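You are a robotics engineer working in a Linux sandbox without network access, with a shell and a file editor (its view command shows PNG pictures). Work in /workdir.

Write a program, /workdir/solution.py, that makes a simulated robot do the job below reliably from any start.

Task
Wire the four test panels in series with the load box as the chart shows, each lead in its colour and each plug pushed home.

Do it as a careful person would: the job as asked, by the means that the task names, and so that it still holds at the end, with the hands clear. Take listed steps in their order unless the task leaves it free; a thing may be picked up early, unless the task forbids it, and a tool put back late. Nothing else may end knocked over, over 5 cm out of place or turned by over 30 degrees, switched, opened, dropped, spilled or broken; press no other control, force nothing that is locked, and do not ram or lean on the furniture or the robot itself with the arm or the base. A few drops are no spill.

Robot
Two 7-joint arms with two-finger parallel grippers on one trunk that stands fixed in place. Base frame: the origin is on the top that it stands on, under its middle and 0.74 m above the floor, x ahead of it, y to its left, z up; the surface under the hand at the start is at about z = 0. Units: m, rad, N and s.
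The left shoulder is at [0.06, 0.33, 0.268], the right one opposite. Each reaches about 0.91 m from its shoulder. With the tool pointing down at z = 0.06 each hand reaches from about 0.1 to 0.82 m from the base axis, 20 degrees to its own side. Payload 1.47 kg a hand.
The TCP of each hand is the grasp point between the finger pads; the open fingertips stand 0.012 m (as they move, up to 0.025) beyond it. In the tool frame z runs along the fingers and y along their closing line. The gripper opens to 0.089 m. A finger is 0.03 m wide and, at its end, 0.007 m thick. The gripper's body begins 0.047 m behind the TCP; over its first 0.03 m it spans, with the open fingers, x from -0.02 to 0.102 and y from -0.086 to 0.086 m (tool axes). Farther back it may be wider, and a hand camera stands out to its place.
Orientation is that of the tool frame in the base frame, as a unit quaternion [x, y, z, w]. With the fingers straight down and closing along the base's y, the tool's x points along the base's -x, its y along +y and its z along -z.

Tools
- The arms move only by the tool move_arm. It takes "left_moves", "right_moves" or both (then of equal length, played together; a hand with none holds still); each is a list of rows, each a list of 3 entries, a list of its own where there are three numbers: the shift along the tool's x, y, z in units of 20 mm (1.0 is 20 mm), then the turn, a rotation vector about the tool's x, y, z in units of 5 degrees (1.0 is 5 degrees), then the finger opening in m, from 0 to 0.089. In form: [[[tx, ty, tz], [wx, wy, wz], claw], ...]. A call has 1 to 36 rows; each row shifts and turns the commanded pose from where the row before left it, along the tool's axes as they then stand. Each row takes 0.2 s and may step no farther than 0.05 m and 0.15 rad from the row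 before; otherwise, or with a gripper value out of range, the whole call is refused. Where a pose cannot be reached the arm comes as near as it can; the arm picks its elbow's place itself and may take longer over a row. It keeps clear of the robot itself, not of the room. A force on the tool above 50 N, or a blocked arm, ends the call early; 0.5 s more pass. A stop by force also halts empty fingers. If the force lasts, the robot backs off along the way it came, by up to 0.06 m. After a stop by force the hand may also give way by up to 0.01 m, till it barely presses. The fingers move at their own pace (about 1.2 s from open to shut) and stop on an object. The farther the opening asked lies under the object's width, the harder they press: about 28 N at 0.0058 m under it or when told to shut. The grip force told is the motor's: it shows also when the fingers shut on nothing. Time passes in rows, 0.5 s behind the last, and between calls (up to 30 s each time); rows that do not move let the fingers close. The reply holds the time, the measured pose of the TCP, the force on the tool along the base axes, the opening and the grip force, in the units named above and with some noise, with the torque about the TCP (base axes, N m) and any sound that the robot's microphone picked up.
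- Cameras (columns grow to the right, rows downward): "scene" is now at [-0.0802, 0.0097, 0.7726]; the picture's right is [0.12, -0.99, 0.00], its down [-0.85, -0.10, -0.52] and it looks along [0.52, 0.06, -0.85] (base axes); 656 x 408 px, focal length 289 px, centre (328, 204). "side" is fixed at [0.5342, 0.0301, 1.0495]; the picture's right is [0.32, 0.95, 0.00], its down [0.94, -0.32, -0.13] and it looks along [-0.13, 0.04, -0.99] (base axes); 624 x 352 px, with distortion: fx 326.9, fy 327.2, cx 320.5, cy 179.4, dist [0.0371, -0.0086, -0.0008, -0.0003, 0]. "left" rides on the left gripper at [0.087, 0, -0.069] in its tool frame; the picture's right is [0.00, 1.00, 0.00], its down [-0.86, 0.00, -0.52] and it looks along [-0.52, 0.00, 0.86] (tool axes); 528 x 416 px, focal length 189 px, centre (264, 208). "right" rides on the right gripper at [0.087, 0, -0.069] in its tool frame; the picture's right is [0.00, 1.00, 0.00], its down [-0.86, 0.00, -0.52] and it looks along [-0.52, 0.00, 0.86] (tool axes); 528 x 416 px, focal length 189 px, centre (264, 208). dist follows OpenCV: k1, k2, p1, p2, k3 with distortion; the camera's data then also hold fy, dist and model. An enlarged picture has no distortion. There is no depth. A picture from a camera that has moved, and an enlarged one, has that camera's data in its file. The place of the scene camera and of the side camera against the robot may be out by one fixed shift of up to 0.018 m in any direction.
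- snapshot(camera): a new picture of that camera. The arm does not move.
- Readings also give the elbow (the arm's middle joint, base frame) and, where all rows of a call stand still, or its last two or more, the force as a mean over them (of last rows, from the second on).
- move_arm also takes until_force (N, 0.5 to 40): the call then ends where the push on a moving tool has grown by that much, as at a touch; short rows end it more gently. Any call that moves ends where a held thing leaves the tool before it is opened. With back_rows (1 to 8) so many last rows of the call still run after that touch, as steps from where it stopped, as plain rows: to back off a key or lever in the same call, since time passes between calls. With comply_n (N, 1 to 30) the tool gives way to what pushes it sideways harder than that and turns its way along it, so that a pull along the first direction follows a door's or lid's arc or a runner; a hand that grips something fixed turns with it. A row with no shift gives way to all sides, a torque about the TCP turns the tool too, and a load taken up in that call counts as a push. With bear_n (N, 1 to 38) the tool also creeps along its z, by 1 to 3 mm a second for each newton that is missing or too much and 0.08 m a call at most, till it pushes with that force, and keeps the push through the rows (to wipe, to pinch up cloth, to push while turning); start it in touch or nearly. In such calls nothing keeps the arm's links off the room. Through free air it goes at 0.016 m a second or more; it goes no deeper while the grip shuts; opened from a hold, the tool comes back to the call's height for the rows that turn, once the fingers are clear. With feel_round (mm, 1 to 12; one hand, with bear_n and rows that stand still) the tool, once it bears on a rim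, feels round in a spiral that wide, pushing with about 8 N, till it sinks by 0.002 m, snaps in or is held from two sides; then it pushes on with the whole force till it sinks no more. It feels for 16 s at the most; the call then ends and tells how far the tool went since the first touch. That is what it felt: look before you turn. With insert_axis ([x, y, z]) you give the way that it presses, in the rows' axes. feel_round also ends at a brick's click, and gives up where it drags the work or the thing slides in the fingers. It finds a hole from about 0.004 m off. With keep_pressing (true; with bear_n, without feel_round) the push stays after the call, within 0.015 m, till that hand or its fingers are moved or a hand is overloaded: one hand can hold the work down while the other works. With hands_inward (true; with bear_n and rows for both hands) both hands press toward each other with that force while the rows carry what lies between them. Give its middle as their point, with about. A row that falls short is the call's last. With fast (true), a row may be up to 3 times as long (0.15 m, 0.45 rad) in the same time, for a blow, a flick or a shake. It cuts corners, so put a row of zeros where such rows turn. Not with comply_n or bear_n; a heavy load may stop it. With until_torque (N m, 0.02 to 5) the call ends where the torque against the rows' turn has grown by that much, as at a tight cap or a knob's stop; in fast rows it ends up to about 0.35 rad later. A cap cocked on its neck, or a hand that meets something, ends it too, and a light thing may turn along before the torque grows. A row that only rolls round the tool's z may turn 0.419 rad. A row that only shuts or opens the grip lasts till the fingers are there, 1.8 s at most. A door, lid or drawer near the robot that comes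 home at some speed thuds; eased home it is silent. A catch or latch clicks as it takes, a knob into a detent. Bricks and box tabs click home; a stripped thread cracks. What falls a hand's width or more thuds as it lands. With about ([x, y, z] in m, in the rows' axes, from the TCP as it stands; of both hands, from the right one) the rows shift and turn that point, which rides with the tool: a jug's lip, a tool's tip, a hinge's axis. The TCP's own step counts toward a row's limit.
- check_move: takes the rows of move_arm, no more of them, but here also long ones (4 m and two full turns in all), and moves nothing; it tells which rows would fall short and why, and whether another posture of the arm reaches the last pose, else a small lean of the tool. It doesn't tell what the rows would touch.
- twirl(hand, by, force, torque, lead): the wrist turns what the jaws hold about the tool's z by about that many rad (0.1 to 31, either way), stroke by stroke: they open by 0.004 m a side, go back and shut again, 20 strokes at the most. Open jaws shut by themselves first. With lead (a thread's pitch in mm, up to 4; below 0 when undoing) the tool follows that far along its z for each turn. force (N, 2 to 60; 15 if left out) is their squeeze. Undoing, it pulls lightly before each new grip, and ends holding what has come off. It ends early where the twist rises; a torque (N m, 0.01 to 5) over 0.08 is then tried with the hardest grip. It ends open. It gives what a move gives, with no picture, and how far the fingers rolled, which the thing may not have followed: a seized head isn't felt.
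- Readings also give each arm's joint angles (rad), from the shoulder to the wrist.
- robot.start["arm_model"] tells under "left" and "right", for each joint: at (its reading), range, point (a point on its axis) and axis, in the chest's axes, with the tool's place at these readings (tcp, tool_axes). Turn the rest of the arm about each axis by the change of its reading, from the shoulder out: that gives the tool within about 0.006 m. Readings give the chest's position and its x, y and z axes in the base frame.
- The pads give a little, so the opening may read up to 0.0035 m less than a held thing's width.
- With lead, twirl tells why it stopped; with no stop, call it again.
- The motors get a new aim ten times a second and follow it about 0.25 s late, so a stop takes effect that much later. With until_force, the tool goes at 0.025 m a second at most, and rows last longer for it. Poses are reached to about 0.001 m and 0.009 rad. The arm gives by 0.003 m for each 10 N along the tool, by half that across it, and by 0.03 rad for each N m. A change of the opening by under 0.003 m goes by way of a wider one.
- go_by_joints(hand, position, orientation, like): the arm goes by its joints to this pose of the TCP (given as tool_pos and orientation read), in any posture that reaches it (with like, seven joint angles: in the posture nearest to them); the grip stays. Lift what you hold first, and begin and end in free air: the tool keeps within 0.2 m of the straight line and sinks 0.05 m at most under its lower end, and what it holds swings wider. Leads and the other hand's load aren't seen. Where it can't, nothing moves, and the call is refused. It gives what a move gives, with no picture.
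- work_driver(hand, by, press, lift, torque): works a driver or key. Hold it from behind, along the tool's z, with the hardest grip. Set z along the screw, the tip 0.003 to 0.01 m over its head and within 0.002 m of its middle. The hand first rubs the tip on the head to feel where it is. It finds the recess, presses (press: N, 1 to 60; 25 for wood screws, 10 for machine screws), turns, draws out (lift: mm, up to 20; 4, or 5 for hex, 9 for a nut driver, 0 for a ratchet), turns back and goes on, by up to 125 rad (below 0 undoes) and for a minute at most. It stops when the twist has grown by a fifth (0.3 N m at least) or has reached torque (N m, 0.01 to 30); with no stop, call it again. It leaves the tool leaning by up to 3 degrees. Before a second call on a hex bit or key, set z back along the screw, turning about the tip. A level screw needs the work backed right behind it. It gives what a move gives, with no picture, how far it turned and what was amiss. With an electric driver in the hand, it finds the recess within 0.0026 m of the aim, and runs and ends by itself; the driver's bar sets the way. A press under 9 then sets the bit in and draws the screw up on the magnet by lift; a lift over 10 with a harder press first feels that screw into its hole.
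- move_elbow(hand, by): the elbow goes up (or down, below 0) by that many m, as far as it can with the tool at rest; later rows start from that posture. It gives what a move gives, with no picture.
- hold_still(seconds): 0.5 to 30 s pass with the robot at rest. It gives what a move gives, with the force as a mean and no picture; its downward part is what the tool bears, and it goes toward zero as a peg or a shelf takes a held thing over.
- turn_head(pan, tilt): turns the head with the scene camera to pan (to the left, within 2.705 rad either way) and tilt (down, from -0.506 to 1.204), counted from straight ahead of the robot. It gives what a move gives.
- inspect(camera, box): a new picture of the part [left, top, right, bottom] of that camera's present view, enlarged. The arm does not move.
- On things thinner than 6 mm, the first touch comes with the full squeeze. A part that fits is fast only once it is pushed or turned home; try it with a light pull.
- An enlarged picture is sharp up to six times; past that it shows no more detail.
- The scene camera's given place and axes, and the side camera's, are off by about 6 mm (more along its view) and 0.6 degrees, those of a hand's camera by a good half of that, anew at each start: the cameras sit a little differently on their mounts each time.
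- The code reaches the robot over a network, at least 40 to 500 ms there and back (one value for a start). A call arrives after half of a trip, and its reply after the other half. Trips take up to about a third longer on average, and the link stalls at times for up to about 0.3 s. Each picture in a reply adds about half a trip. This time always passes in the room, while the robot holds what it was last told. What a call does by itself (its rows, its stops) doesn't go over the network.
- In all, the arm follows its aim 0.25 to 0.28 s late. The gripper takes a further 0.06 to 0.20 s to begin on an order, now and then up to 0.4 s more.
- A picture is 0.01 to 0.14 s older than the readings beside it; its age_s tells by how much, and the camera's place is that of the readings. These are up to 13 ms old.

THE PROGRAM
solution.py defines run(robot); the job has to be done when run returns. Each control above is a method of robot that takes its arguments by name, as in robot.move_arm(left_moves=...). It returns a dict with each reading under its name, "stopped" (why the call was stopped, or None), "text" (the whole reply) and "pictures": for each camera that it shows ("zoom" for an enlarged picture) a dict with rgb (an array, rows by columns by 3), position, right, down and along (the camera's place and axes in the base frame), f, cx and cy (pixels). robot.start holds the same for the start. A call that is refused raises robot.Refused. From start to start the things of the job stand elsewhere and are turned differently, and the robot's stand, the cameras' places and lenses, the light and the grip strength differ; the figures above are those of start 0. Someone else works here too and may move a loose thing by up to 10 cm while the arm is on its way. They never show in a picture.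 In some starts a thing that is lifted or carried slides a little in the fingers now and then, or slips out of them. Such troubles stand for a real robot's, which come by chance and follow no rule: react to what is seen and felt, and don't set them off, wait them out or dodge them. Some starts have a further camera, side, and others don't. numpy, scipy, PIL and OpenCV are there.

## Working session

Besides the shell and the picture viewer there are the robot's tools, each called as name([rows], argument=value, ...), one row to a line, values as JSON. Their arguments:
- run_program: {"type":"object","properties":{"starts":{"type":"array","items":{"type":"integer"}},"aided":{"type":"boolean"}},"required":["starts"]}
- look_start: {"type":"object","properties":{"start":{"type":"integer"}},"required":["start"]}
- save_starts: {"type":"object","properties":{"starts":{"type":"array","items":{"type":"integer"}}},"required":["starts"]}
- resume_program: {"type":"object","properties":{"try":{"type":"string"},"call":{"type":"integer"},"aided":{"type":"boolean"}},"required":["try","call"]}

Start 0 reads:
t: 0.0
left_tool_pos: [0.5239, 0.3915, 0.2769]
left_orientation: [0.001, 1.0, 0.0, 0.0]
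left_force: [0.3, 0.0, 0.2]
left_moment: [0.03, -0.02, -0.02]
left_width: 0.0888
left_gripper_force: 0.1
left_joint angles: [1.143, 1.052, -1.923, 1.852, 0.97, 1.721, 2.29]
left_elbow: [0.2057, 0.1267, 0.4274]
right_tool_pos: [0.3814, -0.0882, 0.3467]
right_orientation: [0.0, 1.0, 0.0, 0.0]
right_force: [0.1, -0.1, -0.2]
right_moment: [0.01, -0.01, -0.02]
right_width: 0.0889
right_gripper_force: 0.0
right_joint angles: [0.806, -0.26, -0.138, 1.967, -0.037, 1.431, -2.463]
right_elbow: [0.0468, -0.3526, 0.5651]
chest position: [-0.0002, 0.0001, 0.2681]
chest axes: [[1.0, 0.0, 0.0], [0.0, 1.0, 0.0], [0.0, 0.0, 1.0]]
head pan, tilt: [0.12, 1.025]
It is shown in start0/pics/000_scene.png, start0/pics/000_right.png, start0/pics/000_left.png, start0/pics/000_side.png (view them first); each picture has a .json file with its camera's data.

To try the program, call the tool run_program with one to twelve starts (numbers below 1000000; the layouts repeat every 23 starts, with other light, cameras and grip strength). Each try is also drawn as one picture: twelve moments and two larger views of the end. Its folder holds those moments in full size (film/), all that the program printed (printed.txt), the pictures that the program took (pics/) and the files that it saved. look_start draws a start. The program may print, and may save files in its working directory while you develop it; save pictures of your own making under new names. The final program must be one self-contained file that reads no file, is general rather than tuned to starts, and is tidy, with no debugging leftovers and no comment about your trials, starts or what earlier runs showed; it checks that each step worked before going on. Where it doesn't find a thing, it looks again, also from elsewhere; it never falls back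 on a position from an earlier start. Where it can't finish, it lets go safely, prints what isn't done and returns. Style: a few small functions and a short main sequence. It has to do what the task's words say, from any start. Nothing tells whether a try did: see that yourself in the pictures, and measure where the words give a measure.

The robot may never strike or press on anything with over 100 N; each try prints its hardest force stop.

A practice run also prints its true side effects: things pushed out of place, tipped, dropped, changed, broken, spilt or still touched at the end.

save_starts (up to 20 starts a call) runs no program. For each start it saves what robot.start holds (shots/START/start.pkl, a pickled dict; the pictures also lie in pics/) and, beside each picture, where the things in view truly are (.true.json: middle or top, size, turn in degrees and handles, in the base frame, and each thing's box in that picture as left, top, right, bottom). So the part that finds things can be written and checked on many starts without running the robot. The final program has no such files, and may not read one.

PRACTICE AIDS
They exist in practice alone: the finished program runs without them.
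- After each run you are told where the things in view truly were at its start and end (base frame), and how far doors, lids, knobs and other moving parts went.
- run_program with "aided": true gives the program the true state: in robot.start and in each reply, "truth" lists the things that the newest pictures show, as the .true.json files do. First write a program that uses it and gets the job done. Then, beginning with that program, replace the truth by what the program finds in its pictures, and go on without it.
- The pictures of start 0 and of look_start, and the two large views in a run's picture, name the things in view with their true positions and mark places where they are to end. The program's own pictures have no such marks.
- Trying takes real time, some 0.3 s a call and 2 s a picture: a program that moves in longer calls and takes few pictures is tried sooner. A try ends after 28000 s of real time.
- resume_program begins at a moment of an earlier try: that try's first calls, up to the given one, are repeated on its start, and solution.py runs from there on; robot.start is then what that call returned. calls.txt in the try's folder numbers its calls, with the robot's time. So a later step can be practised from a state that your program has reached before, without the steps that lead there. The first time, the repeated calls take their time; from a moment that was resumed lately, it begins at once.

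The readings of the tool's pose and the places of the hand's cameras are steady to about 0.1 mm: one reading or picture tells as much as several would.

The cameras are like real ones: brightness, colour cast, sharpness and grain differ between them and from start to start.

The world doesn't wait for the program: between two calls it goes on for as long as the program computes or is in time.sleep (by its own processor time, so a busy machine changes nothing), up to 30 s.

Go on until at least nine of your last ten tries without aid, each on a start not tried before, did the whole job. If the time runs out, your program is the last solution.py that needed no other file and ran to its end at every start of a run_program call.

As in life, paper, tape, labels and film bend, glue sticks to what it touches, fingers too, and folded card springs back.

```bash
cd /workdir; ls -laR . | head -50; cat start0/pics/*.json; nproc; free -g
```

```text
.:
total 16
drwxr-xr-x  4 agent agent 4096 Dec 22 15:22 .
drwxr-xr-x 22 root  root  4096 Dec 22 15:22 ..
drwxr-xr-x  2 agent agent 4096 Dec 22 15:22 pics
drwxr-xr-x  3 agent agent 4096 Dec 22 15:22 start0

./pics:
total 8
drwxr-xr-x 2 agent agent 4096 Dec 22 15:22 .
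drwxr-xr-x 4 agent agent 4096 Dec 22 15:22 ..

./start0:
total 12
drwxr-xr-x 3 agent agent 4096 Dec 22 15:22 .
drwxr-xr-x 4 agent agent 4096 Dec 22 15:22 ..
drwxr-xr-x 2 agent agent 4096 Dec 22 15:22 pics

./start0/pics:
total 1236
drwxr-xr-x 2 agent agent   4096 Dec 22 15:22 .
drwxr-xr-x 3 agent agent   4096 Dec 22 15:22 ..
-rw-r--r-- 1 agent agent    192 Jan  1  1970 000_left.json
-rw-r--r-- 1 agent agent 259812 Jan  1  1970 000_left.png
-rw-r--r-- 1 agent agent    194 Jan  1  1970 000_right.json
-rw-r--r-- 1 agent agent 284907 Jan  1  1970 000_right.png
-rw-r--r-- 1 agent agent    199 Jan  1  1970 000_scene.json
-rw-r--r-- 1 agent agent 376861 Jan  1  1970 000_scene.png
-rw-r--r-- 1 agent agent    277 Jan  1  1970 000_side.json
-rw-r--r-- 1 agent agent 307800 Jan  1  1970 000_side.png
{"position": [0.4376, 0.3924, 0.347], "right": [0.0032, 1.0, -0.0008], "down": [0.856, -0.0023, 0.517], "along": [0.517, -0.0024, -0.856], "f": 188.7, "cx": 264.0, "cy": 208.0, "age_s": 0.053}{"position": [0.2947, -0.0877, 0.4151], "right": [0.0021, 1.0, -0.0009], "down": [0.856, -0.0013, 0.517], "along": [0.517, -0.0019, -0.856], "f": 188.7, "cx": 264.0, "cy": 208.0, "age_s": 0.023}{"position": [-0.0802, 0.0097, 0.7726], "right": [0.1203, -0.9927, 0.0], "down": [-0.8486, -0.1028, -0.5189], "along": [0.5151, 0.0624, -0.8549], "f": 289.2, "cx": 328.0, "cy": 204.0, "age_s": 0.034}{"position": [0.5342, 0.0301, 1.0495], "right": [0.3194, 0.9476, 0.0], "down": [0.9389, -0.3165, -0.1349], "along": [-0.1278, 0.0431, -0.9909], "f": 326.9, "cx": 320.5, "cy": 179.4, "fy": 327.2, "dist": [0.0371, -0.0086, -0.0008, -0.0003, 0], "model": "radial", "age_s": 0.079}2
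               total        used        free      shared  buff/cache   available
Mem:               3           0           3           0           0           3
Swap:              0           0           0
```

View /workdir/start0/pics/000_scene.png

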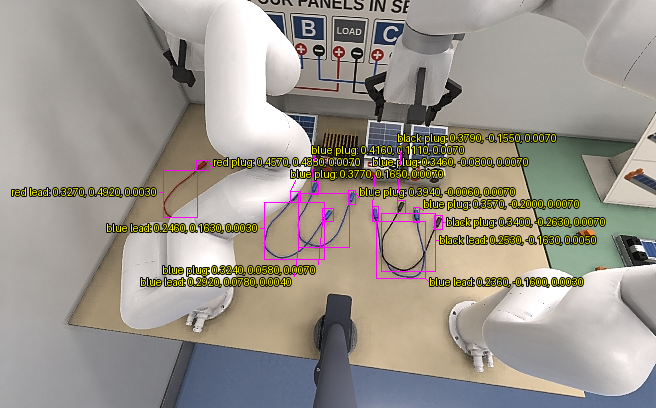

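View /workdir/start0/pics/000_right.png

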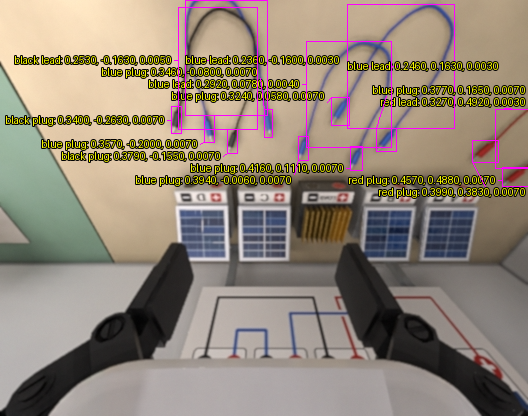

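View /workdir/start0/pics/000_left.png

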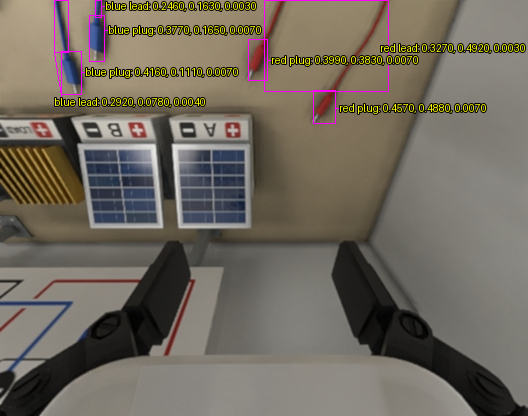

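View /workdir/start0/pics/000_side.png

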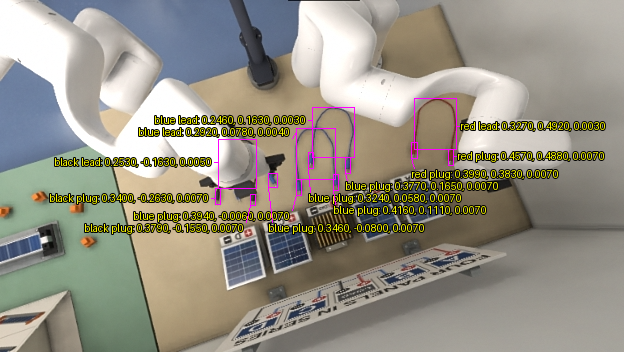

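save_starts(starts=[0,1,2,3,4,5,6,7,8,9,10,11])

```text
shots/0: start.pkl, pics/000_scene.true.json, pics/000_right.true.json, pics/000_left.true.json, pics/000_side.true.json
shots/1: start.pkl, pics/000_scene.true.json, pics/000_right.true.json, pics/000_left.true.json, pics/000_side.true.json
shots/2: start.pkl, pics/000_scene.true.json, pics/000_right.true.json, pics/000_left.true.json, pics/000_side.true.json
shots/3: start.pkl, pics/000_scene.true.json, pics/000_right.true.json, pics/000_left.true.json, pics/000_side.true.json
shots/4: start.pkl, pics/000_scene.true.json, pics/000_right.true.json, pics/000_left.true.json, pics/000_side.true.json
shots/5: start.pkl, pics/000_scene.true.json, pics/000_right.true.json, pics/000_left.true.json, pics/000_side.true.json
shots/6: start.pkl, pics/000_scene.true.json, pics/000_right.true.json, pics/000_left.true.json, pics/000_side.true.json
shots/7: start.pkl, pics/000_scene.true.json, pics/000_right.true.json, pics/000_left.true.json, pics/000_side.true.json
shots/8: start.pkl, pics/000_scene.true.json, pics/000_right.true.json, pics/000_left.true.json, pics/000_side.true.json
shots/9: start.pkl, pics/000_scene.true.json, pics/000_right.true.json, pics/000_left.true.json, pics/000_side.true.json
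shots/10: start.pkl, pics/000_scene.true.json, pics/000_right.true.json, pics/000_left.true.json, pics/000_side.true.json
shots/11: start.pkl, pics/000_scene.true.json, pics/000_right.true.json, pics/000_left.true.json, pics/000_side.true.json
```

look_start(start=1)

```text
t: 0.0
left_tool_pos: [0.3722, 0.2754, 0.3218]
left_orientation: [0.0, 1.0, 0.0, 0.0]
left_force: [0.3, 0.4, 0.0]
left_moment: [-0.04, -0.01, 0.02]
left_width: 0.0891
left_gripper_force: 0.0
left_joint angles: [1.381, -0.92, -0.759, 2.234, -0.581, 1.653, -2.335]
left_elbow: [0.0566, 0.5462, 0.474]
right_tool_pos: [0.3836, -0.0785, 0.3322]
right_orientation: [0.0, 1.0, 0.0, 0.0]
right_force: [-0.3, 0.0, 0.0]
right_moment: [-0.01, -0.02, -0.02]
right_width: 0.0885
right_gripper_force: 0.0
right_joint angles: [0.759, -0.236, -0.086, 1.988, -0.021, 1.388, -2.463]
right_elbow: [0.0522, -0.3443, 0.5655]
chest position: [0.0, 0.0, 0.2679]
chest axes: [[1.0, 0.0, 0.0], [0.0, 1.0, 0.0], [0.0, 0.0, 1.0]]
head pan, tilt: [0.227, 1.094]
pictures: runs/002_start1/pics/000_scene.png, runs/002_start1/pics/000_right.png, runs/002_start1/pics/000_left.png, runs/002_start1/pics/000_side.png
```

save_starts(starts=[12,13,14,15,16,17,18,19,20,21,22])

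```text
shots/12: start.pkl, pics/000_scene.true.json, pics/000_right.true.json, pics/000_left.true.json, pics/000_side.true.json
shots/13: start.pkl, pics/000_scene.true.json, pics/000_right.true.json, pics/000_left.true.json, pics/000_side.true.json
shots/14: start.pkl, pics/000_scene.true.json, pics/000_right.true.json, pics/000_left.true.json, pics/000_side.true.json
shots/15: start.pkl, pics/000_scene.true.json, pics/000_right.true.json, pics/000_left.true.json, pics/000_side.true.json
shots/16: start.pkl, pics/000_scene.true.json, pics/000_right.true.json, pics/000_left.true.json, pics/000_side.true.json
shots/17: start.pkl, pics/000_scene.true.json, pics/000_right.true.json, pics/000_left.true.json, pics/000_side.true.json
shots/18: start.pkl, pics/000_scene.true.json, pics/000_right.true.json, pics/000_left.true.json, pics/000_side.true.json
shots/19: start.pkl, pics/000_scene.true.json, pics/000_right.true.json, pics/000_left.true.json, pics/000_side.true.json
shots/20: start.pkl, pics/000_scene.true.json, pics/000_right.true.json, pics/000_left.true.json, pics/000_side.true.json
shots/21: start.pkl, pics/000_scene.true.json, pics/000_right.true.json, pics/000_left.true.json, pics/000_side.true.json
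shots/22: start.pkl, pics/000_scene.true.json, pics/000_right.true.json, pics/000_left.true.json, pics/000_side.true.json
```

```bash
cd /workdir; ls shots/0 shots/0/pics; cat shots/0/pics/000_side.true.json; echo; python3 -c "
import pickle
s=pickle.load(open('shots/0/start.pkl','rb'))
for k,v in s.items():
    if k!='pictures': print(k, v)
for k,v in s['pictures'].items(): print(k, {a:(b if a!='rgb' else (b.shape,b.dtype)) for a,b in v.items()})
"; python3 -V; pip list 2>/dev/null
```

```text
shots/0:
pics
start.pkl

shots/0/pics:
000_left.json
000_left.png
000_left.true.json
000_right.json
000_right.png
000_right.true.json
000_scene.json
000_scene.png
000_scene.true.json
000_side.json
000_side.png
000_side.true.json
{"time_s": 0.0, "things": [{"name": "red lead", "centre": [0.327, 0.492, 0.003], "corners": [[0.265, 0.473, 0.002], [0.378, 0.395, 0.006], [0.437, 0.499, 0.006], [0.297, 0.553, 0.002]], "top_z": 0.006, "box": [414, 98, 456, 149]}, {"name": "red plug", "centre": [0.457, 0.488, 0.007], "size": [0.013, 0.013, 0.052], "yaw": -119.0, "tilt": 90, "foot_top_z": [0.0, 0.013], "box": [448, 149, 453, 165]}, {"name": "red plug", "centre": [0.399, 0.383, 0.007], "size": [0.013, 0.013, 0.052], "yaw": -119.0, "tilt": 90, "foot_top_z": [0.0, 0.013], "box": [411, 142, 417, 158]}, {"name": "blue lead", "centre": [0.246, 0.163, 0.003], "corners": [[0.179, 0.158, 0.002], [0.302, 0.068, 0.006], [0.356, 0.176, 0.006], [0.213, 0.223, 0.002]], "top_z": 0.006, "box": [312, 107, 354, 157]}, {"name": "blue plug", "centre": [0.377, 0.165, 0.007], "size": [0.013, 0.013, 0.052], "yaw": -116.0, "tilt": 90, "foot_top_z": [0.0, 0.013], "box": [345, 157, 350, 173]}, {"name": "blue plug", "centre": [0.324, 0.058, 0.007], "size": [0.013, 0.013, 0.052], "yaw": -116.0, "tilt": 90, "foot_top_z":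 [0.0, 0.013], "box": [308, 152, 313, 168]}, {"name": "blue lead", "centre": [0.292, 0.078, 0.004], "corners": [[0.228, 0.056, 0.004], [0.371, -0.001, 0.006], [0.392, 0.116, 0.006], [0.243, 0.128, 0.005]], "top_z": 0.006, "box": [296, 128, 335, 179]}, {"name": "blue plug", "centre": [0.416, 0.111, 0.007], "size": [0.013, 0.013, 0.052], "yaw": -101.0, "tilt": 90, "foot_top_z": [0.0, 0.013], "box": [333, 174, 338, 190]}, {"name": "blue plug", "centre": [0.394, -0.006, 0.007], "size": [0.013, 0.013, 0.052], "yaw": -103.0, "tilt": 90, "foot_top_z": [0.0, 0.013], "box": [296, 179, 301, 195]}, {"name": "blue lead", "centre": [0.236, -0.16, 0.003], "corners": [[0.175, -0.135, 0.002], [0.184, -0.207, 0.002], [0.333, -0.203, 0.006], [0.322, -0.085, 0.006]], "top_z": 0.006}, {"name": "blue plug", "centre": [0.346, -0.08, 0.007], "size": [0.013, 0.013, 0.052], "yaw": -78.0, "tilt": 90, "foot_top_z": [0.0, 0.013], "box": [268, 173, 277, 187]}, {"name": "blue plug", "centre": [0.357, -0.2, 0.007], "size": [0.013, 0.013, 0.052], "yaw": -84.0, "tilt": 90, "foot_top_z": [0.0, 0.013]}, {"name": "black lead", "centre": [0.253, -0.163, 0.005], "corners": [[0.184, -0.17, 0.006], [0.319, -0.253, 0.006], [0.357, -0.146, 0.006], [0.213, -0.107, 0.006]], "top_z": 0.006, "box": [218, 139, 256, 188]}, {"name": "black plug", "centre": [0.379, -0.155, 0.007], "size": [0.013, 0.013, 0.052], "yaw": -113.0, "tilt": 90, "foot_top_z": [0.0, 0.013], "box": [250, 194, 255, 205]}, {"name": "black plug", "centre": [0.34, -0.263, 0.007], "size": [0.013, 0.013, 0.052], "yaw": -115.0, "tilt": 90, "foot_top_z": [0.0, 0.013], "box": [215, 188, 220, 204]}]}
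stopped None
text t: 0.0
left_tool_pos: [0.5239, 0.3915, 0.2769]
left_orientation: [0.001, 1.0, 0.0, 0.0]
left_force: [0.3, 0.0, 0.2]
left_moment: [0.03, -0.02, -0.02]
left_width: 0.0888
left_gripper_force: 0.1
left_joint angles: [1.143, 1.052, -1.923, 1.852, 0.97, 1.721, 2.29]
left_elbow: [0.2057, 0.1267, 0.4274]
right_tool_pos: [0.3814, -0.0882, 0.3467]
right_orientation: [0.0, 1.0, 0.0, 0.0]
right_force: [0.1, -0.1, -0.2]
right_moment: [0.01, -0.01, -0.02]
right_width: 0.0889
right_gripper_force: 0.0
right_joint angles: [0.806, -0.26, -0.138, 1.967, -0.037, 1.431, -2.463]
right_elbow: [0.0468, -0.3526, 0.5651]
chest position: [-0.0002, 0.0001, 0.2681]
chest axes: [[1.0, 0.0, 0.0], [0.0, 1.0, 0.0], [0.0, 0.0, 1.0]]
head pan, tilt: [0.12, 1.025]
t 0.0
left_tool_pos [0.5239, 0.3915, 0.2769]
left_orientation [0.001, 1.0, 0.0, 0.0]
left_force [0.3, 0.0, 0.2]
left_moment [0.03, -0.02, -0.02]
left_width 0.0888
left_gripper_force 0.1
left_joint angles [1.143, 1.052, -1.923, 1.852, 0.97, 1.721, 2.29]
left_elbow [0.2057, 0.1267, 0.4274]
right_tool_pos [0.3814, -0.0882, 0.3467]
right_orientation [0.0, 1.0, 0.0, 0.0]
right_force [0.1, -0.1, -0.2]
right_moment [0.01, -0.01, -0.02]
right_width 0.0889
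right_gripper_force 0.0
right_joint angles [0.806, -0.26, -0.138, 1.967, -0.037, 1.431, -2.463]
right_elbow [0.0468, -0.3526, 0.5651]
chest position [-0.0002, 0.0001, 0.2681]
chest axes [[1.0, 0.0, 0.0], [0.0, 1.0, 0.0], [0.0, 0.0, 1.0]]
head pan, tilt [0.12, 1.025]
arm_model {'left': {'at': [1.14267, 1.05278, -1.923, 1.85197, 0.9697, 1.72177, 2.28952], 'range': [[-3.05433, 3.05433], [-2.02458, 2.05949], [-3.05433, 3.05433], [-0.05236, 3.15905], [-3.05433, 3.05433], [-1.65806, 3.10669], [-3.05433, 3.05433]], 'point': [[0.06, 0.33, 0.0], [0.06, 0.33, 0.0], [0.1657, 0.0984, 0.1451], [0.2068, 0.127, 0.1609], [0.4738, 0.3344, 0.2557], [0.4738, 0.3344, 0.2557], [0.524, 0.3915, 0.1587]], 'axis': [[0.0, 0.0, -1.0], [0.9098, 0.4151, 0.0], [-0.3607, 0.7904, -0.4952], [-0.5068, 0.2797, 0.8154], [-0.6521, -0.743, -0.1505], [-0.7516, 0.6596, 0.0002], [0.0, -0.0002, 1.0]], 'slides': [False, False, False, False, False, False, False], 'tcp': [0.524, 0.3916, 0.0089], 'tool_axes': [[-1.0, 0.0016, 0.0], [0.0016, 1.0, 0.0002], [0.0, 0.0002, -1.0]]}, 'right': {'at': [0.80687, -0.25936, -0.1384, 1.96768, -0.03595, 1.43082, -2.46336], 'range': [[-3.05433, 3.05433], [-2.02458, 2.05949], [-3.05433, 3.05433], [-0.05236, 3.15905], [-3.05433, 3.05433], [-1.65806, 3.10669], [-3.05433, 3.05433]], 'point': [[0.06, -0.33, 0.0], [0.06, -0.33, 0.0], [0.008, -0.3843, 0.2832], [0.048, -0.353, 0.2966], [0.3223, -0.1357, 0.3255], [0.3223, -0.1357, 0.3255], [0.3815, -0.088, 0.2285]], 'axis': [[0.0, 0.0, 1.0], [-0.7221, 0.6918, 0.0], [-0.1774, -0.1852, 0.9666], [-0.6229, 0.7815, 0.0354], [0.7713, 0.621, -0.1394], [-0.6272, 0.7789, -0.0001], [0.0002, 0.0, -1.0]], 'slides': [False, False, False, False, False, False, False], 'tcp': [0.3816, -0.088, 0.0787], 'tool_axes': [[-1.0, 0.0003, -0.0002], [0.0003, 1.0, 0.0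], [0.0002, 0.0, -1.0]]}}
scene {'position': array([-0.0802,  0.0097,  0.7726]), 'right': array([ 0.1203, -0.9927,  0.    ]), 'down': array([-0.8486, -0.1028, -0.5189]), 'along': array([ 0.5151,  0.0624, -0.8549]), 'f': 289.2, 'cx': 328.0, 'cy': 204.0, 'age_s': 0.034, 'rgb': ((408, 656, 3), dtype('uint8'))}
right {'position': array([ 0.2947, -0.0877,  0.4151]), 'right': array([ 2.1e-03,  1.0e+00, -9.0e-04]), 'down': array([ 0.856 , -0.0013,  0.517 ]), 'along': array([ 0.517 , -0.0019, -0.856 ]), 'f': 188.7, 'cx': 264.0, 'cy': 208.0, 'age_s': 0.023, 'rgb': ((416, 528, 3), dtype('uint8'))}
left {'position': array([0.4376, 0.3924, 0.347 ]), 'right': array([ 3.2e-03,  1.0e+00, -8.0e-04]), 'down': array([ 0.856 , -0.0023,  0.517 ]), 'along': array([ 0.517 , -0.0024, -0.856 ]), 'f': 188.7, 'cx': 264.0, 'cy': 208.0, 'age_s': 0.053, 'rgb': ((416, 528, 3), dtype('uint8'))}
side {'position': array([0.5342, 0.0301, 1.0495]), 'right': array([0.3194, 0.9476, 0.    ]), 'down': array([ 0.9389, -0.3165, -0.1349]), 'along': array([-0.1278,  0.0431, -0.9909]), 'f': 326.9, 'cx': 320.5, 'cy': 179.4, 'fy': 327.2, 'dist': array([ 0.0371, -0.0086, -0.0008, -0.0003,  0.    ]), 'model': 'radial', 'age_s': 0.079, 'rgb': ((352, 624, 3), dtype('uint8'))}
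Python 3.13.15
```

```bash
cd /workdir; mkdir -p dev tmp; cat > dev/mont.py <<'E'
import cv2, numpy as np, sys
def mont(ims, cols, out, scale=1, labels=None):
    ims=[cv2.imread(i) if isinstance(i,str) else i for i in ims]
    ims=[cv2.resize(i,None,fx=scale,fy=scale,interpolation=cv2.INTER_CUBIC if scale>1 else cv2.INTER_AREA) if scale!=1 else i.copy() for i in ims]
    h=max(i.shape[0] for i in ims); w=max(i.shape[1] for i in ims)
    rows=(len(ims)+cols-1)//cols
    M=np.zeros((rows*h,cols*w,3),np.uint8)
    for k,i in enumerate(ims):
        if labels: cv2.putText(i,str(labels[k]),(4,18),0,0.6,(0,255,255),2)
        M[k//cols*h:k//cols*h+i.shape[0],k%cols*w:k%cols*w+i.shape[1]]=i
    cv2.imwrite(out,M)
if __name__=='__main__':
    import os
    mont(sys.argv[4:],int(sys.argv[2]),sys.argv[1],float(sys.argv[3]),[os.path.basename(a)[:-4] for a in sys.argv[4:]])
E
python3 -c "
import sys; sys.path.insert(0,'dev')
from mont import *
mont([f'shots/{i}/pics/000_scene.png' for i in range(0,9)],3,'tmp/a.png',labels=range(9))
mont([f'shots/{i}/pics/000_scene.png' for i in range(9,18)],3,'tmp/b.png',labels=range(9,18))
mont([f'shots/{i}/pics/000_right.png' for i in range(0,12)],4,'tmp/c.png',labels=range(12))
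"; python3 -c "import cv2,scipy,numpy;print(cv2.__version__,scipy.__version__,numpy.__version__)"; python3 -c "import mujoco"; python3 -c "import matplotlib"; which gcc
```

```text
4.12.0 1.16.1 2.3.5Traceback (most recent call last):
  File "<string>", line 1, in <module>
    import matplotlib
ModuleNotFoundError: No module named 'matplotlib'
which: no gcc in (/usr/local/sbin:/usr/local/bin:/usr/sbin:/usr/bin:/sbin:/bin)
```

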